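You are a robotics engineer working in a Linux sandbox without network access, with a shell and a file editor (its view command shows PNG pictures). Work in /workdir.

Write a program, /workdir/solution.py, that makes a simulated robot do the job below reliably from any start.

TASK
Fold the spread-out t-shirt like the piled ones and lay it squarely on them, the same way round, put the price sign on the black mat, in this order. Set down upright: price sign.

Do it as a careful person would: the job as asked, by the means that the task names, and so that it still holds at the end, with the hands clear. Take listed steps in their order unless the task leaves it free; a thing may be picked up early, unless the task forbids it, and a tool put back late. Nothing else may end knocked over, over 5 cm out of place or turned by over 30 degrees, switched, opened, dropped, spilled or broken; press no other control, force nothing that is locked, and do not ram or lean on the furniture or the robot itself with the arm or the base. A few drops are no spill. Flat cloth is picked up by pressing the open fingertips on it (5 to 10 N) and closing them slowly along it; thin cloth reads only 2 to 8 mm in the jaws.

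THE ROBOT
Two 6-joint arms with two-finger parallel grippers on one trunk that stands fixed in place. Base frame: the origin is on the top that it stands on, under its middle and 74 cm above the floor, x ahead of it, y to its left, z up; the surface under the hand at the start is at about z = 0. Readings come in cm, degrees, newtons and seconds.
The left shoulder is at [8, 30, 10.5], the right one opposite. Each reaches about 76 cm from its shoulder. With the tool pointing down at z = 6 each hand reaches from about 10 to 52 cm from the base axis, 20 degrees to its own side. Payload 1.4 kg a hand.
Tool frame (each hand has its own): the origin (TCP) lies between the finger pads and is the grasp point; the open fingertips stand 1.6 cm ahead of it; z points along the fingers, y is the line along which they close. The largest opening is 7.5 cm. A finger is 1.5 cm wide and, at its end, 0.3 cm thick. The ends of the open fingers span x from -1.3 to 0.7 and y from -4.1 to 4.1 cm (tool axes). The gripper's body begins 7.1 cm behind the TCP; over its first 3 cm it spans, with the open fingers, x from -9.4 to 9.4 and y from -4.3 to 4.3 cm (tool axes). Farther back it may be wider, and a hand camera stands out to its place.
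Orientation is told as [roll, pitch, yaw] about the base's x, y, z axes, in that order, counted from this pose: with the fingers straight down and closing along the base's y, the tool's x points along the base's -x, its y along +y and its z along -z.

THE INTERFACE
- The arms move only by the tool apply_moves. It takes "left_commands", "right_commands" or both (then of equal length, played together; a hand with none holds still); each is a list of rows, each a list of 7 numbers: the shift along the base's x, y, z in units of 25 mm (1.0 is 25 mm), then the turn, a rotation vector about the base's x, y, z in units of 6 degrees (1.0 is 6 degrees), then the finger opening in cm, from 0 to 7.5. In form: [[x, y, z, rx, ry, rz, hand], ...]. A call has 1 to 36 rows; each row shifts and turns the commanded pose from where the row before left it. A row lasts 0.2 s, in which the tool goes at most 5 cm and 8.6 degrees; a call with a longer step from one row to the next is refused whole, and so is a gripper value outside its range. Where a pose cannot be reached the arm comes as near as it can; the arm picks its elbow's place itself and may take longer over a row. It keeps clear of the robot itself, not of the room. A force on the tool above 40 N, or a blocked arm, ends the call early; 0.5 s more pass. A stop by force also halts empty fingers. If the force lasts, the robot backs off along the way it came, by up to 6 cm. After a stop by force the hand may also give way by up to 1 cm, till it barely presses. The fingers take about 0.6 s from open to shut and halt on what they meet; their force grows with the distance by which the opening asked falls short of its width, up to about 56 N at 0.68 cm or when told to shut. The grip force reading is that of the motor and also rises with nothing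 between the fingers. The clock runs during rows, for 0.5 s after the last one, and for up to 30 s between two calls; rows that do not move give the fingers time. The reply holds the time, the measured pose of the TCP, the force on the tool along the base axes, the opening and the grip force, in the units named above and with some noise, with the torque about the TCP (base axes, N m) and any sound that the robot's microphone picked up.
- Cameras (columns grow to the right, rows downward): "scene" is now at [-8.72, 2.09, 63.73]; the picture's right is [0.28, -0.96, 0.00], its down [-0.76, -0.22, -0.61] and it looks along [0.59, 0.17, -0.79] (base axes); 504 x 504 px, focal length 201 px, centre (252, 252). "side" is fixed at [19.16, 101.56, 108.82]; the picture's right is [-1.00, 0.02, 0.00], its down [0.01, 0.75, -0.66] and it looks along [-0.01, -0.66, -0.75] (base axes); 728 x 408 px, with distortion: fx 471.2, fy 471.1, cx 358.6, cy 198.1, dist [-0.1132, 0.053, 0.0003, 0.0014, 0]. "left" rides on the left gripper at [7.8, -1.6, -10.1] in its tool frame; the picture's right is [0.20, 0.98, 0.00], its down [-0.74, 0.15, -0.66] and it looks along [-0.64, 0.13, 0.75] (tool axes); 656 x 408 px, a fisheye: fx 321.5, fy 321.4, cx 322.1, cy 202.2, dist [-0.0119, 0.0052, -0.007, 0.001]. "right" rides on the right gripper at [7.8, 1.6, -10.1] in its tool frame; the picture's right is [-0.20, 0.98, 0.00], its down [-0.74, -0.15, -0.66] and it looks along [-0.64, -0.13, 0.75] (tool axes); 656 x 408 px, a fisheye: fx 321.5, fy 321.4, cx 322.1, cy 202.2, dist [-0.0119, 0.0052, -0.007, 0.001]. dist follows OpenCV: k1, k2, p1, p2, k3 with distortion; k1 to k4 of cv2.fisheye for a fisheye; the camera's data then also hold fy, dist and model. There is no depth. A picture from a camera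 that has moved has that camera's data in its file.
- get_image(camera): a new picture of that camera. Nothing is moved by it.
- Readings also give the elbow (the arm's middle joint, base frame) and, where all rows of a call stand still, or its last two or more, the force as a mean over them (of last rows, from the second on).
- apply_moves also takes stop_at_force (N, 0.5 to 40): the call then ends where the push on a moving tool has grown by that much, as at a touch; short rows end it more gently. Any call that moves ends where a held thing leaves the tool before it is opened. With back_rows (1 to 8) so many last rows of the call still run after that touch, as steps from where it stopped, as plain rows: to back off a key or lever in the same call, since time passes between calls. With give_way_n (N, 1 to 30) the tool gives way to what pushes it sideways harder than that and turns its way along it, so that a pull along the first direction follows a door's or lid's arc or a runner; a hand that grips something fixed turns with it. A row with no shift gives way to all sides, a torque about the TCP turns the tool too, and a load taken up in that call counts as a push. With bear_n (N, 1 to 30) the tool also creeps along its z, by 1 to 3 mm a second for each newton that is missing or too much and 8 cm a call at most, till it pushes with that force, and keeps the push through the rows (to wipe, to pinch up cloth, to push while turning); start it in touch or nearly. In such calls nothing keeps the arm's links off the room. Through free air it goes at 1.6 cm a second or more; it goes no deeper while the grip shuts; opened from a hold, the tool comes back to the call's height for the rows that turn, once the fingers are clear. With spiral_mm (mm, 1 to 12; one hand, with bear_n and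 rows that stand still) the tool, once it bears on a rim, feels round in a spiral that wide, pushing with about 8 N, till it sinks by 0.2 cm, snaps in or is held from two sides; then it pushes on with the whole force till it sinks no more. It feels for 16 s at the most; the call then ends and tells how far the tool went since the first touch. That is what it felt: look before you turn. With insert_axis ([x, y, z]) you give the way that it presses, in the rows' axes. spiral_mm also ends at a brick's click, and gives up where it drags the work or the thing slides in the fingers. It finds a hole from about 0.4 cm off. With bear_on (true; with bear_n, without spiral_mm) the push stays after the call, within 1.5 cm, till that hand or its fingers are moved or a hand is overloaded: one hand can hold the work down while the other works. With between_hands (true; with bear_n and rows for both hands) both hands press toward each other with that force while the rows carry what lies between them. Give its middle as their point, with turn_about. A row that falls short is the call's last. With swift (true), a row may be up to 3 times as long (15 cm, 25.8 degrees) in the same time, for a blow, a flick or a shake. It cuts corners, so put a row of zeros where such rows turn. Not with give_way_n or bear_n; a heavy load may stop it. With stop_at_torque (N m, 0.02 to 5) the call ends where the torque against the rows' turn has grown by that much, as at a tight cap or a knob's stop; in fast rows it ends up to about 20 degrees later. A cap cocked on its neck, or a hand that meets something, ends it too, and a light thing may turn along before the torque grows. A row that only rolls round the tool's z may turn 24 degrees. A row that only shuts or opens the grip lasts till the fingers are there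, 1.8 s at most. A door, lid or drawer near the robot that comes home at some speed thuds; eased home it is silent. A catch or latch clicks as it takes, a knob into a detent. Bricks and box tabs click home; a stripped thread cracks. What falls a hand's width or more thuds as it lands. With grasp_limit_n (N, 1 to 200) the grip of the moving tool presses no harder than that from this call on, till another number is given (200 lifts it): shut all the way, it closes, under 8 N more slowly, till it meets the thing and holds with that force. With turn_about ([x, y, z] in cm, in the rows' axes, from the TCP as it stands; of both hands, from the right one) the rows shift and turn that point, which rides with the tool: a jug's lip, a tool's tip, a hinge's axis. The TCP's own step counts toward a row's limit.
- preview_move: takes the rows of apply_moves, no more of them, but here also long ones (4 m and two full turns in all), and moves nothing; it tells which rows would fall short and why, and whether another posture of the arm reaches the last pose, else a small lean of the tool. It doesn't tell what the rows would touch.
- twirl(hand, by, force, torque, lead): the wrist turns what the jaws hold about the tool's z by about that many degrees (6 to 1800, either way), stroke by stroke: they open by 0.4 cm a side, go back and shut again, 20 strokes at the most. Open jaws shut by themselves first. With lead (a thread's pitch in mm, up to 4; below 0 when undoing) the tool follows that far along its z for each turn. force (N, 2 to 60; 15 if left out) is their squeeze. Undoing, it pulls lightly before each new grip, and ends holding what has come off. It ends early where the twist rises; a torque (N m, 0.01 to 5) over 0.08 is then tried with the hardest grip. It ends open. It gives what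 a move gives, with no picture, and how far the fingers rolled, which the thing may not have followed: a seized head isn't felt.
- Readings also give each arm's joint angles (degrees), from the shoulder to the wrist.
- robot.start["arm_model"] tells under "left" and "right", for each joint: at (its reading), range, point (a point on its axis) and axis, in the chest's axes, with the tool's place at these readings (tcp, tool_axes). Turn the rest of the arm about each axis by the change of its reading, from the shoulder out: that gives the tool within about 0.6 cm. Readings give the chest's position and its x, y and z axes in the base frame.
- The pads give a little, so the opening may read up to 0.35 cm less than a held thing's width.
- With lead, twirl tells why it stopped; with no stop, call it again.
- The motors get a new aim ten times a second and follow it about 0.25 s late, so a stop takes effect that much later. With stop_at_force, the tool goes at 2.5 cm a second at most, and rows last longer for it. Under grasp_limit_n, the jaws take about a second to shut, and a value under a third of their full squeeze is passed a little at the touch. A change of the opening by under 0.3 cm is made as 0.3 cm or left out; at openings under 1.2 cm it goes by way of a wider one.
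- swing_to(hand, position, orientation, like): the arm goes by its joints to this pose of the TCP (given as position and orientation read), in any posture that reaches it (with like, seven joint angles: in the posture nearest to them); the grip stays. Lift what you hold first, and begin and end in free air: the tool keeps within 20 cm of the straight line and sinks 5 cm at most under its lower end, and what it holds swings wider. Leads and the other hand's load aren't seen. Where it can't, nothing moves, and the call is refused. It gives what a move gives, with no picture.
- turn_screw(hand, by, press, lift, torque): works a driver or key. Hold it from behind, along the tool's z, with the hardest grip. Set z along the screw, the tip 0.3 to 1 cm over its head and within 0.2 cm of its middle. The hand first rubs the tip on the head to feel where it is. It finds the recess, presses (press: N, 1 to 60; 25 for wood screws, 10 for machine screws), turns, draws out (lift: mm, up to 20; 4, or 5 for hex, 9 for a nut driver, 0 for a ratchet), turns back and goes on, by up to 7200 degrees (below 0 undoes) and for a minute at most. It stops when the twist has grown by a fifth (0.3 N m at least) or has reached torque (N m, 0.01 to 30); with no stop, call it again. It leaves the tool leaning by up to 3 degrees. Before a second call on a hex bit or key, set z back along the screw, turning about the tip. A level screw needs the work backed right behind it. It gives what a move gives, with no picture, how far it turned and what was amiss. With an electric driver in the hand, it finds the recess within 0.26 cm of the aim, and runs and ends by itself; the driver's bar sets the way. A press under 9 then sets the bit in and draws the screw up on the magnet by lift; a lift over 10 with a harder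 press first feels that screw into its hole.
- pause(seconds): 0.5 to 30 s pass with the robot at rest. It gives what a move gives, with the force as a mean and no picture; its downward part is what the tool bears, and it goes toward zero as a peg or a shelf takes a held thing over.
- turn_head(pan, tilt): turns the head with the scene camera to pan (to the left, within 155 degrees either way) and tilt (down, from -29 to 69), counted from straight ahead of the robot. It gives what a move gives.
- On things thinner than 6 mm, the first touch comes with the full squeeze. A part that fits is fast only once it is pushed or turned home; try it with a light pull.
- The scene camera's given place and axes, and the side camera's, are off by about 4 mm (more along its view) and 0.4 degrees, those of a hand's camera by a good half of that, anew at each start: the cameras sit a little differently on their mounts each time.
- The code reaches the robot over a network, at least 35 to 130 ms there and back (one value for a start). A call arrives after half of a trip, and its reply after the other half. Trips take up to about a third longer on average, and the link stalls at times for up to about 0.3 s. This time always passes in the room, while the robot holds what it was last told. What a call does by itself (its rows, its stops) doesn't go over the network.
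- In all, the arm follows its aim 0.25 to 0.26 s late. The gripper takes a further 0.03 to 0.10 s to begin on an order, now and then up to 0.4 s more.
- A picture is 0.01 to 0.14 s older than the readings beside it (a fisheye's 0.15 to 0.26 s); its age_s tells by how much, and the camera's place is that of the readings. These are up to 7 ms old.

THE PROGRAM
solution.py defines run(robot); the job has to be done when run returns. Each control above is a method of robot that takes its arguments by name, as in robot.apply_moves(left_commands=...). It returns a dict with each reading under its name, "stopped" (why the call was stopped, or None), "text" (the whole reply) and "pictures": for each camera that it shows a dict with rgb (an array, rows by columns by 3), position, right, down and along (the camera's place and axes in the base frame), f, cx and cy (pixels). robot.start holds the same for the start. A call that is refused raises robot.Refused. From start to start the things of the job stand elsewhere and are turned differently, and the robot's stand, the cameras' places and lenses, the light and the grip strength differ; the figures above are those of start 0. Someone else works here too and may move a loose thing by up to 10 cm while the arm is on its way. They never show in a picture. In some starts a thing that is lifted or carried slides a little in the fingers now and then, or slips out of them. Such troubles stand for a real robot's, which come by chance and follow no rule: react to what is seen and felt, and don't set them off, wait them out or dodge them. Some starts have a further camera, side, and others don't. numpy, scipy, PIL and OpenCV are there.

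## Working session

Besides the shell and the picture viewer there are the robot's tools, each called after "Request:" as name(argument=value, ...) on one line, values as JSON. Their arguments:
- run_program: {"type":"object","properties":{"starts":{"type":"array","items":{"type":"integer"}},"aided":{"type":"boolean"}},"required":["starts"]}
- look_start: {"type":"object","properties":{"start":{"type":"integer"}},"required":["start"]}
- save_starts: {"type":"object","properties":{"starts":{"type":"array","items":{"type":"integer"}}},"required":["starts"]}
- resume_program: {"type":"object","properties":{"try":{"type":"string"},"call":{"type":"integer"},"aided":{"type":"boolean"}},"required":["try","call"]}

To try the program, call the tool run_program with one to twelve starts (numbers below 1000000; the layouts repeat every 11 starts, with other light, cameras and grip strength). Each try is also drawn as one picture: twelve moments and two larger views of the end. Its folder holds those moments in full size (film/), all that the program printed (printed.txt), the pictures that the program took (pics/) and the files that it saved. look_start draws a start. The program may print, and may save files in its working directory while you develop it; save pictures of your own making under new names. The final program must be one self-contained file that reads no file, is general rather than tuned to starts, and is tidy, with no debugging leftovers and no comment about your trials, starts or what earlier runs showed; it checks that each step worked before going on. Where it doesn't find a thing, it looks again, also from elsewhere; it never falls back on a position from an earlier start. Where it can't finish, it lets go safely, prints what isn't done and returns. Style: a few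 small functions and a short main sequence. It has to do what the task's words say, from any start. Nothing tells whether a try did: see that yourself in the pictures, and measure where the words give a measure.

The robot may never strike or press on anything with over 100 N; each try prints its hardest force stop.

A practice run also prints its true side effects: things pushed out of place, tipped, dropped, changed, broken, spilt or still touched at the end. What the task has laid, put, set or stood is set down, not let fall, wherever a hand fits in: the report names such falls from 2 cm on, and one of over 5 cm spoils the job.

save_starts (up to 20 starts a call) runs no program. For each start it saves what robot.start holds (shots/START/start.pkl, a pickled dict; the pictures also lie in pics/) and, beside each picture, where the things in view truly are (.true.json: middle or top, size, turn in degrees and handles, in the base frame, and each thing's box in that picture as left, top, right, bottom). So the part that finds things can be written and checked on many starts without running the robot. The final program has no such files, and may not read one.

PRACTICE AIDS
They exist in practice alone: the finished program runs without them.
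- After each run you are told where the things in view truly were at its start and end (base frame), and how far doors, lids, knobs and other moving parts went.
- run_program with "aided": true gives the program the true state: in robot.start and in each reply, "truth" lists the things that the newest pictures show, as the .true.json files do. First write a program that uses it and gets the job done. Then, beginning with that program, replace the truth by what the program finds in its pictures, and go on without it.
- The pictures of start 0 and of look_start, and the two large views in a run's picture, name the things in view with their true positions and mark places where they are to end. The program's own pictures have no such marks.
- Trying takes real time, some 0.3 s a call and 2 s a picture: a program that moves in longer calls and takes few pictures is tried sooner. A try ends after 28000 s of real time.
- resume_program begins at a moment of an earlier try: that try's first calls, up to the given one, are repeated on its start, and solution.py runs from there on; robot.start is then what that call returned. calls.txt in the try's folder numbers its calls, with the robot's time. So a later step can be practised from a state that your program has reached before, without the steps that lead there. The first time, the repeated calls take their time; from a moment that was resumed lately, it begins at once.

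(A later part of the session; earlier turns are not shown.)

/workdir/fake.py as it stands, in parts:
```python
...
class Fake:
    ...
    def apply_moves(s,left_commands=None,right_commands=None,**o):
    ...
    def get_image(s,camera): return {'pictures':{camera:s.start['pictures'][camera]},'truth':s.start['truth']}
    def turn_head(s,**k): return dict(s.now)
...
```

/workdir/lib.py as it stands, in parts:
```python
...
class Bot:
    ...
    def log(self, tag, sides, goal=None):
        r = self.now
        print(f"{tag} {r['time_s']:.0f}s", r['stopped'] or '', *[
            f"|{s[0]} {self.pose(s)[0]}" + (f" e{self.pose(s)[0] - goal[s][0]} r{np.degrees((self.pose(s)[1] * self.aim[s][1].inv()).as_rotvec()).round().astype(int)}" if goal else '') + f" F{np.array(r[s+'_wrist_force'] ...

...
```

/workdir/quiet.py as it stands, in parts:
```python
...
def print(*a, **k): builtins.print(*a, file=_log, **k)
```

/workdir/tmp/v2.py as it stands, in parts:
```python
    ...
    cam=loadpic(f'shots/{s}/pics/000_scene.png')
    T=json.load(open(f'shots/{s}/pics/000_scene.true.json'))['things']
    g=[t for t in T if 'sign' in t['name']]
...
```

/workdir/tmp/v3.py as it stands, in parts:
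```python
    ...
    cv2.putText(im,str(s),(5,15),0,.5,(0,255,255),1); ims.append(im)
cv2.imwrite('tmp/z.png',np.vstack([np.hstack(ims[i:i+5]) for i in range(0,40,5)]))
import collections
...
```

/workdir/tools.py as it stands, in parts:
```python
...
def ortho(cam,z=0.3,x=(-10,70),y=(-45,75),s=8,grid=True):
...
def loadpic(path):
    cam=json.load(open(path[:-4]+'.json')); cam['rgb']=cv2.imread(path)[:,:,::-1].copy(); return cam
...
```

```bash
cd /workdir; mkdir -p old; mv e[0-9]*.py c[0-3].py p1.py old/; cat > main.py <<'E'
"""Fold the spread-out t-shirt, lay it on the pile, then stand the price sign on the black mat.

The shirt stays print up: its sides and then its lower half are tucked underneath. A folded shirt
needs two hands and only one reaches the pile, so the pile is slid over for the stacking and back
to its place afterwards. Lengths are in cm and angles in degrees; a pose is that of the fingertips.
"""
import cv2
import numpy as np
from scipy import ndimage
from scipy.spatial.transform import Rotation as Rot

TIP = 1.6
UP = np.array([0., 0., 1.])
DOWN = Rot.from_matrix(np.diag([-1., 1., -1.]))
SIDE = {'left': 1, 'right': -1}
CELL = .25
GRID = np.stack(np.meshgrid(np.arange(-8, 66, CELL), np.arange(-46, 72, CELL), [0.], indexing='ij'), -1)[:, :, 0]
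PILE_HEIGHT, STACK_HEIGHT, SIGN_HEIGHT = 4., 6.5, 6.
P = dict(thin=.12, h=12., back=13., run=15., hw=5.5, bias=1.5, turn='lead', line=0., grab=2.5, sz=8.5, lean=25)


class Trouble(Exception):
    """A step did not work."""


def check(fine, what):
    if not fine:
        raise Trouble(what)


# Geometry

def way(angle):
    return np.array([np.cos(np.radians(angle)), np.sin(np.radians(angle)), 0.])


def heading(vector):
    return np.degrees(np.arctan2(vector[1], vector[0]))


def at(point, z):
    return np.array([point[0], point[1], z], float)


def apart(a, b):
    return np.hypot(a[0] - b[0], a[1] - b[1])


def tool(yaw, tilt=0., toward=None):
    """Fingers down and closing across the yaw, their tips leaning by tilt toward a heading."""
    lean = way((yaw if toward is None else toward) - 90) * np.radians(tilt)
    return Rot.from_rotvec(lean) * Rot.from_rotvec(UP * np.radians(yaw)) * DOWN


class Box:
    """A rectangle on the table; for a shirt, u runs from collar to hem and v to the left of that."""

    def __init__(self, centre, angle, length=0., width=0.):
        self.centre, self.angle, self.length, self.width = at(centre, 0), angle, length, width
        self.u, self.v = way(angle), way(angle + 90)

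    def spot(self, u, v, z=0.):
        return at(self.centre + u * self.u + v * self.v, z)

    def matches(self, other, cm, degrees):
        return apart(self.centre, other.centre) < cm and abs(self.angle - other.angle) < degrees


# Motion

class Arm:
    """The arm's reach, from its joint model."""

    def __init__(self, model, chest):
        self.foot, shoulder, _, elbow, pitch, swivel, roll = np.array(model['point']) + chest
        wrist = roll + np.array(model['axis'][6]) * np.dot(swivel - roll, model['axis'][6])
        self.offset = np.array(model['tool_axes']) @ (wrist - model['tcp'] - chest) - UP * TIP
        self.upper, self.fore, self.neck = np.linalg.norm([elbow - shoulder, pitch - elbow, wrist - pitch], axis=1)
        self.out, self.height = apart(shoulder, self.foot), shoulder[2]

    def lean(self, tip, turn, level=False):
        """The tool leaned outward just enough to reach tip; with level, keeping both tips equally high."""
        axis, across = np.cross(turn.apply(UP), way(heading(tip - self.foot))), turn.apply([0, 1, 0])
        if level and abs(axis @ across) > .6 * np.linalg.norm(axis):
            axis = across * (axis @ across)
        turns = Rot.from_rotvec(np.radians(np.arange(85.))[:, None] * axis / np.linalg.norm(axis)) * turn
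        wrist, along = tip + turns.apply(self.offset) - at(self.foot, self.height), turns.apply(UP)
        radius = np.hypot(wrist[:, 0], wrist[:, 1])
        slope = np.arctan2(along[:, 2], (along * wrist)[:, :2].sum(1) / radius)
        slope = np.where(slope > 2, slope - 2 * np.pi, slope)
        r, z = radius - self.out - self.neck * np.cos(slope), wrist[:, 2] - self.neck * np.sin(slope)
        span = np.hypot(r, z)
        bend = np.arccos(np.clip((span ** 2 + self.fore ** 2 - self.upper ** 2) / (2 * span * self.fore), -1, 1))
        fits = (span < self.upper + self.fore - 1) & (np.degrees(np.arctan2(z, r) - bend - slope) < 98)
        return turns[int(np.argmax(fits))]

    def arc(self, start, end):
        """Poses from start to end that swing round the arm's foot and keep the wrist within its range."""
        def polar(tip, turn):
            azimuth = heading(tip - self.foot)
            roll = (heading(turn.apply([0, 1, 0])) - azimuth + 90) % 360 - 180
            return np.array([azimuth, apart(tip, self.foot), tip[2], roll])
        between = np.linspace(polar(*start), polar(*end), 4)[1:-1]
        return [(at(self.foot + way(a) * r, z), tool(a + roll)) for a, r, z, roll in between] + [end]


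def row(start, end, opening):
    shift = end[0] - start[0] - (end[1].apply(UP) - start[1].apply(UP)) * TIP
    return [*shift / 2.5, *np.degrees((end[1] * start[1].inv()).as_rotvec()) / 6, opening]


class Bot:
    """The robot, with its latest readings and the poses and openings last asked of its hands."""

    def __init__(self, robot):
        self.robot, self.now = robot, robot.start
        self.arms = {s: Arm(self.now['arm_model'][s], np.array(self.now['chest position'])) for s in SIDE}
        self.aim = {s: self.pose(s) for s in SIDE}
        self.grip = {s: 7.5 for s in SIDE}

    def pose(self, s):
        turn = Rot.from_euler('xyz', self.now[s + '_orientation'], degrees=True) * DOWN
        return np.array(self.now[s + '_position']) + turn.apply(UP) * TIP, turn

    def opening(self, s):
        return self.now[s + '_opening']

    def snap(self, camera):
        return self.robot.get_image(camera=camera)['pictures'][camera]

    def send(self, rows, press=None):
        """Plays rows, pressing down with that many newtons if asked; False if they were cut short."""
        options = dict(bear_n=press, insert_axis=[0, 0, -1]) if press else {}
        count = len(next(iter(rows.values())))
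        for part in np.array_split(np.arange(count), -(-count // 36)):
            commands = {s + '_commands': np.array(r, float)[part].tolist() for s, r in rows.items()}
            self.now = self.robot.apply_moves(**commands, **options)
            self.grip.update({s: r[part[-1]][6] for s, r in rows.items()})
            if self.now['stopped'] or 'out of reach' in self.now['text']:
                self.aim.update({s: self.pose(s) for s in rows})
                return False
        if press:
            self.aim.update({s: (at(self.aim[s][0], self.pose(s)[0][2] - 1), self.aim[s][1]) for s in rows})
        return True

    def leg(self, goals, openings, step):
        """Rows that take the hands together in straight lines to their goals, step cm a row at most."""
        count = 1
        while True:
            rows, ends = {}, {}
            for s, (tip, turn) in goals.items():
                start, swing = self.aim[s], (turn * self.aim[s][1].inv()).as_rotvec()
                poses = [start]
                for k in np.arange(1, count + 1) / count:
                    point = start[0] + (tip - start[0]) * k
                    poses.append((point, self.arms[s].lean(point, Rot.from_rotvec(swing * k) * start[1])))
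                rows[s], ends[s] = [row(a, b, openings[s]) for a, b in zip(poses, poses[1:])], poses[-1]
            every = np.concatenate(list(rows.values()))
            excess = max(np.linalg.norm(every[:, :3], axis=1).max() * 2.5 / step,
                         np.linalg.norm(every[:, 3:6], axis=1).max() * 6 / 8.5)
            if excess <= 1:
                self.aim.update(ends)
                return rows
            count = int(count * excess) + 1
            check(count < 150, 'a hand has no smooth way to its goal')

    def go(self, paths, step=4.8, press=None, exact=False):
        """Moves the hands through their poses, each with an opening if given; exact makes up for sag."""
        rows, openings = {s: [] for s in paths}, dict(self.grip)
        slack = {s: (self.aim[s][0] - self.pose(s)[0]) * exact for s in paths}
        for keys in zip(*paths.values()):
            openings.update({s: key[2] for s, key in zip(paths, keys) if len(key) > 2})
            goals = {s: (key[0] + slack[s], key[1]) for s, key in zip(paths, keys)}
            for s, new in self.leg(goals, openings, step).items():
                rows[s] += new
        return self.send(rows, press)

    def route(self, s, pose, height):
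        """Up to a safe height, round, and to the point that high above pose."""
        above = at(self.aim[s][0], max(height, self.aim[s][0][2])), self.aim[s][1]
        return [above] + self.arms[s].arc(above, (at(pose[0], height), pose[1]))

    def reaches(self, s, path):
        poses = [self.aim[s]] + [(tip, self.arms[s].lean(tip, turn)) for tip, turn in path]
        rows = np.array([row(a, b, 7.5) for a, b in zip(poses, poses[1:])]).tolist()
        return 'fall short' not in self.robot.preview_move(**{s + '_commands': rows})['text']

    def rest(self, azimuth=62):
        poses = {s: (self.arms[s].foot + 29 * way(azimuth * k), tool(azimuth * k)) for s, k in SIDE.items()}
        self.go({s: self.route(s, poses[s], 15) for s in SIDE})


# Vision

def project(cam, points):
    x, y, z = np.moveaxis((points - cam['position']) @ np.array([cam['right'], cam['down'], cam['along']]).T, -1, 0)
    r = np.hypot(x, y) + 1e-9
    angle = np.arctan2(r, z)
    fisheye = cam.get('model') == 'fisheye'
    scale = (angle * np.polyval([*cam['dist'][::-1], 1], angle ** 2) if fisheye else np.tan(angle)) / r
    pixels = np.stack([cam['cx'] + cam['f'] * x * scale, cam['cy'] + cam.get('fy', cam['f']) * y * scale], -1) - .5
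    return np.where(angle[..., None] < 1.05, pixels, -1e3).astype('f4')


def tints(cam, z):
    """Plans of the table at height z: how much redder, bluer and lighter than the bare wood each cell is."""
    rgb = cv2.remap(cam['rgb'].astype('f4'), project(cam, GRID + UP * z), None, cv2.INTER_LINEAR,
                    borderValue=[np.nan] * 3)
    r, g, b = np.moveaxis(np.log(rgb + 10), -1, 0)
    plans = np.array([r - g, b - g, g])
    return plans - np.median(plans[:, g >= np.nanpercentile(g, 60)], 1)[:, None, None]


def blobs(mask):
    """The points of each patch of a plan that is a centimetre wide or more."""
    labels, count = ndimage.label(ndimage.binary_opening(ndimage.binary_fill_holes(mask), np.ones((4, 4))))
    return [GRID[labels == i + 1] for i in range(count)]


def cloths(cam, low, high):
    """Footprints of the red things that are seen to fill the heights from low to high."""
    masks = [ndimage.binary_fill_holes(tints(cam, z)[:2].sum(0) > .5) for z in {low, high}]
    return [points for points in blobs(np.all(masks, 0)) if len(points) * CELL ** 2 > 200]


def outline(points, angle, skip=.15):
    """The box round a garment, along its sides; the share skip at the collar end is left out of these."""
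    for _ in range(4):
        u, v = points @ way(angle), points @ way(angle + 90)
        near, far = np.percentile(u, [.05, 99.5])
        cuts = np.arange(near + skip * (far - near), far - 2.5)
        sides = np.array([np.percentile(v[abs(u - cut) < 1], [0, 100]) for cut in cuts])
        middle, half = sides.mean(1), len(cuts) // 2
        change = np.degrees(np.arctan(np.median(middle[-half:] - middle[:half]) / (len(cuts) - half)))
        angle += change
    angle -= change
    right, left = np.median(sides, 0)
    far = np.median([u[abs(v - cut) < 1].max() for cut in np.arange(right + 1, left - 1)])
    return Box((near + far) / 2 * way(angle) + (right + left) / 2 * way(angle + 90), angle, far - near, left - right)


def find_garment(cam, guess, low=.3, high=.3, skip=.15):
    """The red garment that covers the guessed place, or lies nearest to it."""
    found = cloths(cam, low, high)
    return found and outline(min(found, key=lambda p: apart(p.mean(0), guess.centre)), guess.angle, skip)


def find_shirt_and_pile(cam):
    shirts, piles = cloths(cam, .3, .3), sorted(cloths(cam, .5, PILE_HEIGHT), key=len)
    if len(piles) == 2:
        shirt, pile = outline(max(shirts, key=len), 0, .52), outline(piles[0], 0)
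        return 1 < pile.length / pile.width < 1.5 and (shirt, pile)


def rectangle(points):
    centre, size, angle = cv2.minAreaRect(np.float32(points)[..., :2].copy())
    return Box(centre, angle + 90 * (size[0] < size[1]), max(size), min(size))


def find_sign(cam):
    """The brown block's footprint: what its outline has in common at the heights of its foot and top."""
    red, blue, light = tints(cam, SIGN_HEIGHT)
    eye, signs = at(cam['position'], 0), []
    for points in blobs((light < -.4) & (red - blue > -.1) & (red + blue < .5)):
        if 15 < len(points) * CELL ** 2 < 90:
            foot = eye + (points - eye) * cam['position'][2] / (cam['position'][2] - SIGN_HEIGHT)
            area, common = cv2.intersectConvexConvex(*[cv2.convexHull(np.float32(p[:, :2])) for p in (points, foot)])
            signs += [rectangle(common)] if area > 10 else []
    signs = [sign for sign in signs if 6 < sign.length < 10 and 1.8 < sign.width < 4.8]
    return signs and min(signs, key=lambda sign: abs(sign.length - 8) + abs(sign.width - 3.2))


def find_mat(cam):
    red, blue, light = tints(cam, .2)
    for points in blobs((light < -.5) & (red - blue < -.1)):
        mat = rectangle(points)
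        if 8 < mat.width and mat.length < 15 and len(points) * CELL ** 2 > .85 * mat.length * mat.width:
            return mat


def look(bot, what, find, *args):
    """Finds a thing with the head camera, if need be with the arms and the head turned elsewhere."""
    for azimuth, pan in (62, None), (85, 25), (40, 0):
        bot.rest(azimuth)
        if pan is not None:
            bot.robot.turn_head(pan=pan, tilt=60)
        found = find(bot.snap('scene'), *args)
        if found:
            return found
    raise Trouble(f'{what} is not to be seen')


def look_for_mat(bot):
    """Searches the left arm's side of the table with its hand camera, then measures from close above."""
    for azimuth in 50, 85, 15, -20, 120:
        bot.go({'left': bot.route('left', (bot.arms['left'].foot + 28 * way(azimuth), tool(azimuth)), 24)})
        mat = find_mat(bot.snap('left'))
        if mat:
            yaw = heading(mat.centre - bot.arms['left'].foot)
            bot.go({'left': [(at(mat.centre, 14), tool(yaw))]})
            return find_mat(bot.snap('left')) or mat
    raise Trouble('the black mat is not to be seen')


# Handling cloth

def let_go(bot, aways, opening=2.5):
    bot.go({s: [(tip + UP * .1, turn, opening), (tip + UP * .2, turn), (tip + away + UP * .5, turn),
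                (tip + away + UP * 8, turn)] for s, away in aways.items() for tip, turn in [bot.aim[s]]}, 3)


def pinch(bot, spots, opening):
    """Presses the open fingertips on the cloth and closes them along it; a hand that gets none tries again."""
    spots = {s: (tip, bot.arms[s].lean(tip + UP * 3.5, turn, True)) for s, (tip, turn) in spots.items()}
    bot.go({s: bot.route(s, spot, 12) for s, spot in spots.items()})
    for force in 6, 8, 9:
        bot.go({s: [(tip + UP * 3.5, turn, opening)] for s, (tip, turn) in spots.items()}, 3)
        bot.go({s: [(tip + UP * .8, turn)] for s, (tip, turn) in spots.items()}, 1.5, exact=True)
        closing = [opening] * 5 + list(np.arange(opening - .5, 1.3, -.5)) + [0, 0, 0]
        bot.send({s: [[0, 0, -.001, 0, 0, 0, gap] for gap in closing] for s in spots}, force)
        spots = {s: spot for s, spot in spots.items() if bot.opening(s) < (P['thin'] if force < 7 else .12)}
        if not spots:
            return
        let_go(bot, {s: 0 for s in spots})
    raise Trouble('the fingers got no hold of the cloth')


def carry(bot, paths, step):
    moved = bot.go(paths, step)
    check(all(bot.opening(s) > .1 for s in paths), 'the shirt slipped out of the fingers')
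    return moved


def slide(bot, shirt, goal, holds):
    """Slides and turns the shirt under lightly pressed fingertips; holds are (u, v, yaw) on it for each hand."""
    def poses(share, heights):
        box = Box(shirt.centre + (goal.centre - shirt.centre) * share, shirt.angle + (goal.angle - shirt.angle) * share)
        return {s: (box.spot(u, v, heights[s]), tool(box.angle + yaw), 6) for s, (u, v, yaw) in holds.items()}
    start = poses(0, dict.fromkeys(holds, 1.))
    bot.go({s: bot.route(s, pose[:2], 12) + [(at(pose[0], 5), *pose[1:]), pose] for s, pose in start.items()})
    bot.send({s: [[0, 0, 0, 0, 0, 0, 6]] * 4 for s in holds}, 3)
    steps = [poses(share, {s: bot.aim[s][0][2] for s in holds}) for share in np.linspace(0, 1, 9)[1:]]
    bot.go({s: [step[s] for step in steps] for s in holds}, 4, 3)
    bot.go({s: [(at(tip, 9), turn)] for s in holds for tip, turn in [bot.pose(s)]}, 4)


def bring(bot, shirt, goal, holds, *sight):
    """Slides the shirt until it is seen to lie at the goal."""
    for _ in range(3):
        slide(bot, shirt, Box(goal.centre, goal.angle + np.clip(goal.angle - shirt.angle, -3, 3)), holds)
        shirt = look(bot, 'the shirt', find_garment, goal, *sight)
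        if shirt.matches(goal, 2.2, 4.5):
            return shirt
    raise Trouble('the shirt does not follow the hands')


def tuck_side(bot, shirt, side, flap):
    """Lifts the shirt by a fold line at hem and shoulder and lays it down over the side that hangs from it."""
    inward, line = -side * shirt.v, side * (shirt.width / 2 - flap)
    spots = {'left': shirt.spot(shirt.length / 2 - 3, line), 'right': shirt.spot(3.8 - shirt.length / 2, line - side * .4)}

    def path(*keys):
        return {s: [(at(spots[s] + inward * d + shirt.u * .4 * k, z), tool(shirt.angle, tilt, heading(inward)))
                    for d, z, tilt in keys] for s, k in SIDE.items()}
    pinch(bot, {s: (spot, tool(shirt.angle)) for s, spot in spots.items()}, 4.5)
    tilts, drag = ((22, 20, 15), 1.5) if side > 0 else ((-8, 0, 0), 2.5)
    carry(bot, path((2, 4, 0), (13.5, 17.5, tilts[0])), 3)
    carry(bot, path((10.5, 11, tilts[1]), (6 - drag, 4.5, tilts[2]), (1.25 - drag, 1.5, tilts[2])), 2)
    let_go(bot, dict.fromkeys(SIDE, -1.5 * inward))
    folded = look(bot, 'the shirt', find_garment, shirt, .6, .6, .52 if side < 0 else .15)
    check(abs(folded.width - shirt.width + flap) < 3, 'a side of the shirt did not fold under')
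    return folded


def abreast(keys, half):
    """Paths for two hands that lean together over a strip's edges, from keys of (middle point, heading)."""
    return {s: [(point + k * half * way(angle + 90), tool(angle - 90 * k, 25 + 7 * k)) for point, angle in keys]
            for s, k in SIDE.items()}


def pinch_across(bot, strip, u, z, opening):
    """Takes the strip at both edges; gives half the span at which the hands hold it taut."""
    pinch(bot, {s: p[0] for s, p in abreast([(strip.spot(u, 0, z), strip.angle)], strip.width / 2 - 1.9).items()}, opening)
    return apart(bot.pose('left')[0], bot.pose('right')[0]) / 2 + .6


def tuck_hem(bot, strip):
    """Lifts the strip by its middle, draws the hem in and lays the upper half down over it."""
    def path(*keys):
        return abreast([(strip.spot(P['bias'] + u, 0, z), strip.angle) for u, z in keys], half)
    half = pinch_across(bot, strip, P['bias'], 0, P['hw'])
    h, back, run = P['h'], P['back'], P['run']
    carry(bot, path((-1, 4.5), (-5, h), (-back, h)), 3)
    carry(bot, path((run * .4 - back, h - 1), (run * .8 - back, h / 2 + 1.5), (run - back, 3)), 3)
    let_go(bot, dict.fromkeys(SIDE, 1.5 * strip.u))
    packet = look(bot, 'the shirt', find_garment, Box(strip.spot(-10, 0), strip.angle), .5, 2.5)
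    check(packet.length < .7 * strip.length, 'the hem did not fold under')
    return packet


def stack(bot, packet, pile):
    """Draws the packet by its fold up onto the pile, whose edge combs the lower half flat."""
    u = packet.length / 2 - P['grab']
    half = pinch_across(bot, packet, u, 1.5, 4.5)
    start, end = packet.spot(u, 0), pile.spot(pile.length / 2 - 1.8, 0)
    keys = [(at(start + (end - start) * share, z), pile.angle) for share, z in ((.4, P['sz']), (.7, 8), (1, 6.5))]
    carry(bot, abreast([(at(start, P['sz']), packet.angle)] + keys, half), 2)
    let_go(bot, dict.fromkeys(SIDE, 1.5 * pile.u))
    stacked = look(bot, 'the pile', find_garment, pile, .5, STACK_HEIGHT)
    check(max(stacked.length - pile.length, stacked.width - pile.width) < 5, 'the shirt is not square on the pile')
    return stacked


def push(bot, s, pile, goal, side, tilt):
    """Pushes the pile by the foot of one side (1 for its left) along a smooth curve to the goal."""
    share = np.linspace(0, 1, 9)[:, None]
    chord = goal.centre - pile.centre
    first, last = (-side * box.v * np.linalg.norm(chord) for box in (pile, goal))
    points = pile.centre + share ** 2 * (3 - 2 * share) * chord + share * (1 - share) * ((1 - share) * first - share * last)
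    courses = 6 * share * (1 - share) * chord + (1 - share) * (1 - 3 * share) * first - share * (2 - 3 * share) * last
    keys = [(point - way(heading(course)) * (pile.width / 2 + gap), heading(course))
            for point, course, gap in zip([points[0], *points], [courses[0], *courses], [3.5, *(.7 - 1.2 * share[:, 0])])]
    path = [(tip, bot.arms[s].lean(at(tip, 2), tool(a + 90 + 90 * side, tilt, a), True)) for tip, a in keys]
    tip, turn = path[0]
    bot.go({s: bot.route(s, path[0], 14) + [(at(tip, 3), turn, 7.5), (at(tip, 1), turn)]})
    bot.send({s: [[0, 0, -.001, 0, 0, 0, 7.5]] * 5}, 2)
    bot.go({s: [(at(tip, bot.aim[s][0][2] + .7), turn) for tip, turn in path[1:]]}, 1.8, 2)
    tip, turn = bot.aim[s]
    bot.go({s: [(at(tip + side * goal.v * 4, z), turn) for z in (2, 14)]}, 4)


# The sign

def sign_grip(bot, s, sign):
    """A pose that takes the sign by its faces and keeps the hand clear of the robot."""
    azimuth = heading(sign.centre - bot.arms[s].foot)
    yaw = azimuth + (sign.angle - azimuth + 90) % 180 - 90
    for shift in 0, 1.3, -1.3, 2.5, -2.5:
        for tilt in 0, 20, -20:
            tip, turn = sign.spot(shift, 0, 2.5), tool(yaw, tilt)
            if bot.reaches(s, bot.route(s, (tip, turn), 11) + [(tip - UP, turn)]):
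                return tip, turn, yaw, tilt
    raise Trouble('the sign stands where no hand fits')


def carry_sign(bot, s, sign, goal):
    """One try at taking the sign, carrying it just above the table and setting it down at the goal."""
    for _ in range(4):
        tip, turn, yaw, tilt = sign_grip(bot, s, sign)
        bot.go({s: [key + (7.5,) for key in bot.route(s, (tip, turn), 11)]})
        before, sign = sign, find_sign(bot.snap(s))
        if not sign:
            return
        if apart(sign.centre, before.centre) < .6:
            break
    else:
        return
    tip, turn, yaw, tilt = sign_grip(bot, s, sign)
    if bot.go({s: [(tip, turn)]}, 2, exact=True):
        bot.go({s: [(*bot.aim[s], 0)] * 4})
    if 2 < bot.opening(s) < 4.2:
        shift, end = (tip - sign.centre) @ way(yaw), goal.centre - bot.arms[s].foot
        yaw_end = heading(end) + (goal.angle - heading(end) + 90) % 180 - 90
        place = at(goal.centre + shift * way(yaw_end), 4.5), tool(yaw_end, tilt)
        clear = at((22, min(max(tip[1], -10), 10)), 4.5), turn
        bot.go({s: [(tip + UP * 2, turn), clear] + bot.arms[s].arc(clear, place)}, 3, exact=True)
        if bot.opening(s) > 2:
            bot.go({s: [(place[0] - UP * 1.5, place[1])]}, 1, exact=True)
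            bot.send({s: [[0, 0, -.001, 0, 0, 0, 0]] * 4}, 3)
    tip, turn = bot.pose(s)
    bot.go({s: [(tip, turn, gap) for gap in (4, 5, 7.5)] + [(at(tip, 12), turn)]}, 2)


def move_sign(bot, s, goal, within):
    """Moves the sign until it is seen standing at the goal."""
    sign = None
    for _ in range(5):
        carry_sign(bot, s, sign or look(bot, 'the upright sign', find_sign), goal)
        sign = find_sign(bot.snap(s))
        if sign and apart(sign.centre, goal.centre) < within:
            return
    raise Trouble('the sign did not get to its place')


# The job

def fold_shirt(bot, shirt, width):
    """Side folds with the shirt aslant, where the arms don't cross; then the hem, with it straight ahead."""
    shirt = bring(bot, shirt, Box((31.5, 8), 62), {'left': (12, 10, 0), 'right': (-14, -11, 0)}, .3, .3, .52)
    flap = (shirt.width - width + .3) / 2
    strip = tuck_side(bot, tuck_side(bot, shirt, -1, flap), 1, flap)
    edge = 5 * (P['turn'] != 'mid')
    holds = {'left': (16, -edge, 0), 'right': (-15, edge, 0)} if P['turn'] != 'along' else {'left': (16, -edge, -90), 'right': (-15, edge, 90)}
    if P['line']:
        return tuck_hem(bot, bring(bot, strip, Box((30, -1), P['line']), holds, 1, 1))
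    slide(bot, strip, Box((30.5, 6), 24), holds)
    strip = look(bot, 'the shirt', find_garment, Box((30.5, 6), 24), 1, 1)
    holds = {'left': (-14, edge, -90 * (P['turn'] == 'along')), 'right': (15, -edge, 0)}
    return tuck_hem(bot, bring(bot, strip, Box((30, 10), 0), holds, 1, 1))


def fetch_pile(bot, pile, packet):
    goal = Box(packet.spot((packet.length + pile.length) / 2 + 2.5, 0), packet.angle)
    for _ in range(3):
        push(bot, 'left', pile, goal, 1, 0)
        seen = look(bot, 'the pile', find_garment, goal, .5, PILE_HEIGHT)
        pile = Box(seen.spot((seen.length - pile.length) / 2, 0), seen.angle, pile.length, pile.width)
        if (pile.centre - goal.centre) @ goal.v < 1.5:
            return pile
        goal = Box(pile.centre - pile.v * ((pile.centre - goal.centre) @ goal.v), pile.angle)
    raise Trouble('the pile does not slide')


def return_pile(bot, pile, home):
    for _ in range(4):
        if pile.centre[1] < 19:
            push(bot, 'right', pile, Box(pile.centre + (home.centre - pile.centre) * (24 - pile.centre[1]) / (home.centre[1] - pile.centre[1]), home.angle), -1, P['lean'])
        else:
            push(bot, 'left', pile, home, -1, P['lean'])
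        seen = look(bot, 'the pile', find_garment, Box(pile.spot(0, 15), home.angle), .5, STACK_HEIGHT)
        pile = Box(seen.centre, seen.angle, pile.length, pile.width)
        if pile.matches(home, 3.5, 15):
            return
    raise Trouble('the pile is not back in its place')


def do_job(bot, steps):
    if apart(look(bot, 'the upright sign', find_sign).centre, (31.5, 8)) < 33:
        move_sign(bot, 'right', Box((27, -33), 0), 4)
    shirt, pile = look(bot, 'the shirt or the pile', find_shirt_and_pile)
    packet = fold_shirt(bot, shirt, pile.width)
    steps.pop(0)
    home = look(bot, 'the pile', find_garment, pile, .5, PILE_HEIGHT)
    pile = fetch_pile(bot, home, packet)
    stack(bot, packet, pile)
    return_pile(bot, pile, home)
    steps.pop(0)
    if look(bot, 'the upright sign', find_sign).centre[1] < -3:
        move_sign(bot, 'right', Box((26, 2), 0), 5)
    move_sign(bot, 'left', look_for_mat(bot), 2)
    bot.rest()


def run(robot):
    bot = Bot(robot)
    steps = ['fold the shirt', 'lay it on the pile', 'put the sign on the mat']
    try:
        do_job(bot, steps)
    except (Trouble, robot.Refused) as trouble:
        print(f'Stopped: {trouble}. Not done: {", ".join(steps)}.')
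        let_go(bot, dict.fromkeys(SIDE, 0), 7.5)
        bot.rest()
E
cat > tmp/tv.py <<'E'
import sys,glob,json,time; sys.path.insert(0,'/workdir')
from main import *
from tools import loadpic,start
np.set_printoptions(precision=1,suppress=True,linewidth=200)
E=[];S=[]
for s in range(60):
    cam=start(s)['pictures']['scene']; T={}
    for f in glob.glob(f'shots/{s}/pics/*.true.json'):
        for t in json.load(open(f))['things']: T[t['name']]=t
    t=T['red t-shirt']; hem=np.mean(t['own_corners'][:2],0); a=heading(hem-t['neck']); c=hem-22.4*way(a)
    b=outline(max(cloths(cam,.3,.3),key=len),0,.52)
    E.append([*(b.centre-c)[:2],b.angle-a,b.length,b.width])
    g=find_sign(cam); t=T['price sign']
    if g: S.append([*(g.centre-t['centre'])[:2],(g.angle-t['yaw']+90)%180-90,g.length,g.width])
    else: print('no sign',s)
for n,E in(('shirt',E),('sign',S)):
    E=np.array(E); print(n,E.mean(0),E.std(0),E.min(0),E.max(0),E.argmin(0),E.argmax(0))
for d in sorted(glob.glob('runs/018_start*')):
    L=[l for l in open(d+'/log.txt')]
    ps=sorted(glob.glob(d+'/pics/*scene.png'))
    if len(ps)<8: continue
    for q,g in((ps[-4],Box((44,52),0)),(ps[-2],Box((46,10),0))):
        t0=time.time(); b=find_garment(loadpic(q),g,.5,4); print(d[-7:],b.centre[:2],'%.1f %.1f %.1f'%(b.angle,b.length,b.width),end=' | ')
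    P_=[l.strip() for l in L if l.startswith('    [')]; print(P_[-4:-2], '%.2f'%(time.time()-t0))
E
python tmp/tv.py
```

```text
no sign 2
no sign 7
no sign 12
no sign 18
no sign 28
no sign 40
no sign 46
no sign 51
no sign 53
no sign 56
shirt [ 0.2 -0.1  0.1 43.8 32.6] [0.6 0.4 0.4 0.5 0.3] [-1.3 -0.8 -1.  42.7 31.9] [ 1.3  0.6  0.8 45.  33.5] [12  2 31 12 17] [23 59 18 23 23]
sign [11.6 -5.1 -4.   8.3  3.1] [24.5 19.1 46.   0.8  0.5] [-22.2 -29.6 -86.7   6.4   2.1] [54.8 78.7 82.4  9.7  4.7] [46 15 28 34 10] [45 34 16 32  9]
_start0 [44.3 52.8] 2.6 19.9 15.6 | _start0 [31.5  8.8] 3.9 50.5 17.2 | ['[46.1, 9.8, 3.1] 93.0 0', '[45.1, 9.9, 1.0] 92.0 0'] 0.06
_start1 [42.8 52.4] 1.7 19.7 15.5 | _start1 [30.9  8.9] 14.3 50.2 17.8 | ['[46.6, 12.3, 3.1] 92.0 0', '[45.5, 12.3, 1.0] 93.0 0'] 0.06
start10 [44.2 52.3] 2.6 20.2 15.6 | start10 [31.3 11.5] 8.4 48.9 17.5 | ['[45.3, 13.5, 3.1] 90.0 0', '[44.5, 13.7, 1.0] 90.0 0'] 0.06
start11 [43.7 53. ] 2.9 20.2 15.7 | start11 [45.3 10.3] 2.7 20.0 17.0 | ['[45.3, 10.2, 3.1] 91.0 0', '[44.2, 10.2, 1.0] 91.0 0'] 0.06
_start2 [43.3 51.1] 2.0 19.4 15.2 | _start2 [31.1  9.9] 0.8 44.8 17.1 | ['[44.7, 10.8, 3.1] 87.0 0', '[43.8, 11.3, 1.0] 87.0 0'] 0.06
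_start3 [42.7 51.2] 0.9 19.6 15.2 | _start3 [45.4  7.9] 3.6 20.4 16.9 | ['[46.4, 8.4, 3.1] 93.0 0', '[45.2, 8.4, 1.0] 93.0 0'] 0.05
_start4 [43.4 52.1] 3.6 20.2 15.6 | _start4 [31.7  9.5] 10.1 49.9 17.3 | ['[46.3, 12.2, 3.1] 92.0 0', '[45.2, 12.2, 1.0] 92.0 0'] 0.06
_start5 [43.3 52.7] 1.8 19.9 15.5 | _start5 [45.4 10.2] 2.7 20.3 17.0 | ['[46.0, 10.0, 3.1] 91.0 0', '[44.9, 10.2, 1.0] 91.0 0'] 0.06
_start6 [44.5 53.4] 1.8 20.7 15.7 | _start6 [31.   8.1] 10.0 50.1 18.4 | ['[45.2, 10.6, 3.1] 88.0 0', '[44.4, 11.1, 1.0] 88.0 0'] 0.06
_start7 [43.2 53.1] 1.0 20.1 15.6 | _start7 [31.1 10.2] 8.6 47.1 17.6 | ['[45.3, 11.5, 3.1] 89.0 0', '[44.4, 11.8, 1.0] 89.0 0'] 0.07
_start9 [43.3 52.6] 1.0 19.7 15.4 | _start9 [31.1 10.6] 3.6 46.5 17.1 | ['[45.4, 11.2, 3.1] 91.0 0', '[44.4, 11.5, 1.0] 90.0 0'] 0.07
```

```bash
cd /workdir; cat > tmp/tv2.py <<'E'
import sys,glob,json,time; sys.path.insert(0,'/workdir')
from main import *
from tools import loadpic,start
def plan(cam,z): return cv2.remap(cam['rgb'],project(cam,GRID+UP*z),None,cv2.INTER_LINEAR)[...,::-1]
def cut(im,c,r,s=3):
    i,j=int((c[0]+8)/CELL),int((c[1]+46)/CELL); n=int(r/CELL)
    im=np.pad(im,((n,n),(n,n),(0,0)))[i:i+2*n,j:j+2*n]
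    return cv2.resize(im[::-1,::-1].astype('u1'),(200,200),interpolation=cv2.INTER_NEAREST)
def g(x,lo,hi): return np.repeat(np.clip(np.nan_to_num((x-lo)/(hi-lo))*255,0,255)[...,None],3,2)
rows=[]
for s in (2,7,46,53):
    cam=start(s)['pictures']['scene']; c=[t for t in json.load(open(f'shots/{s}/pics/000_scene.true.json'))['things'] if 'sign' in t['name']][0]['centre']
    r,b,l=tints(cam,6); m=(l<-.4)&(r-b>-.1)&(r+b<.5)
    rows.append(np.hstack([cut(x,c,10) for x in(plan(cam,6),g(l,-1,0),g(r-b,-.3,.3),g(r+b,0,1),g(m*1.,0,1))]))
cam=loadpic(sorted(glob.glob('runs/018_start5/pics/*scene.png'))[-4]); r,b,l=tints(cam,2); c=(44,52)
rows.append(np.hstack([cut(x,c,17) for x in(plan(cam,2),g(l,-1.5,0),g(r-b,-.3,.6),g(r+b,0,1),g((r+b>.5)*1.,0,1))]))
cv2.imwrite('tmp/z.png',np.vstack(rows))
E
python tmp/tv2.py
```

```text
(no output)
```

View /workdir/tmp/z.png

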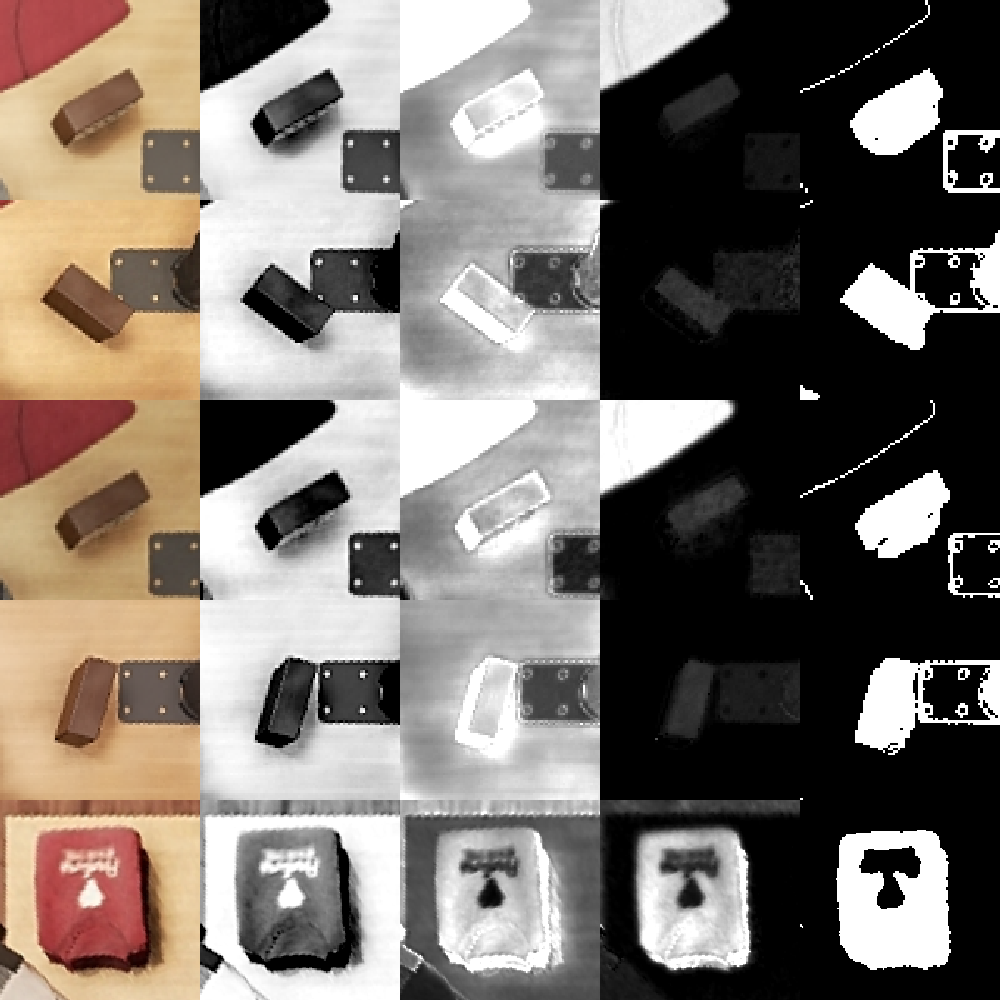

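```bash
cd /workdir; cat > tmp/tv3.py <<'E'
import sys,glob,json; sys.path.insert(0,'/workdir')
from tools import *
def box(im,c,a,x,y,s,col,L=22.9,W=18.9):
    u=np.array([np.cos(np.radians(a)),np.sin(np.radians(a))]); v=np.array([-u[1],u[0]])
    P=np.array([np.array(c)+i*u*L/2+j*v*W/2 for i,j in((1,1),(1,-1),(-1,-1),(-1,1))])
    cv2.polylines(im,[np.int32(np.c_[(y[1]-P[:,1])*s,(x[1]-P[:,0])*s])],True,col,1)
ims=[]
for q,c,z in (('start0/pics/000_side.png',(44.2,52.2),4),('shots/3/pics/000_side.png',(44.2,52.2),4),('runs/018_start5/pics/081_scene.png',(46,10),4),(sorted(glob.glob('runs/018_start5/pics/*scene.png'))[-1],(46.4,10),6)):
    x=(c[0]-16,c[0]+16); y=(c[1]-14,c[1]+14)
    im=ortho(loadpic(q),z=z,x=x,y=y,s=12,grid=False); box(im,c,1,x,y,12,(0,255,0)); ims.append(im)
cv2.imwrite('tmp/z.png',np.hstack(ims))
E
python tmp/tv3.py
```

```text
(no output)
```

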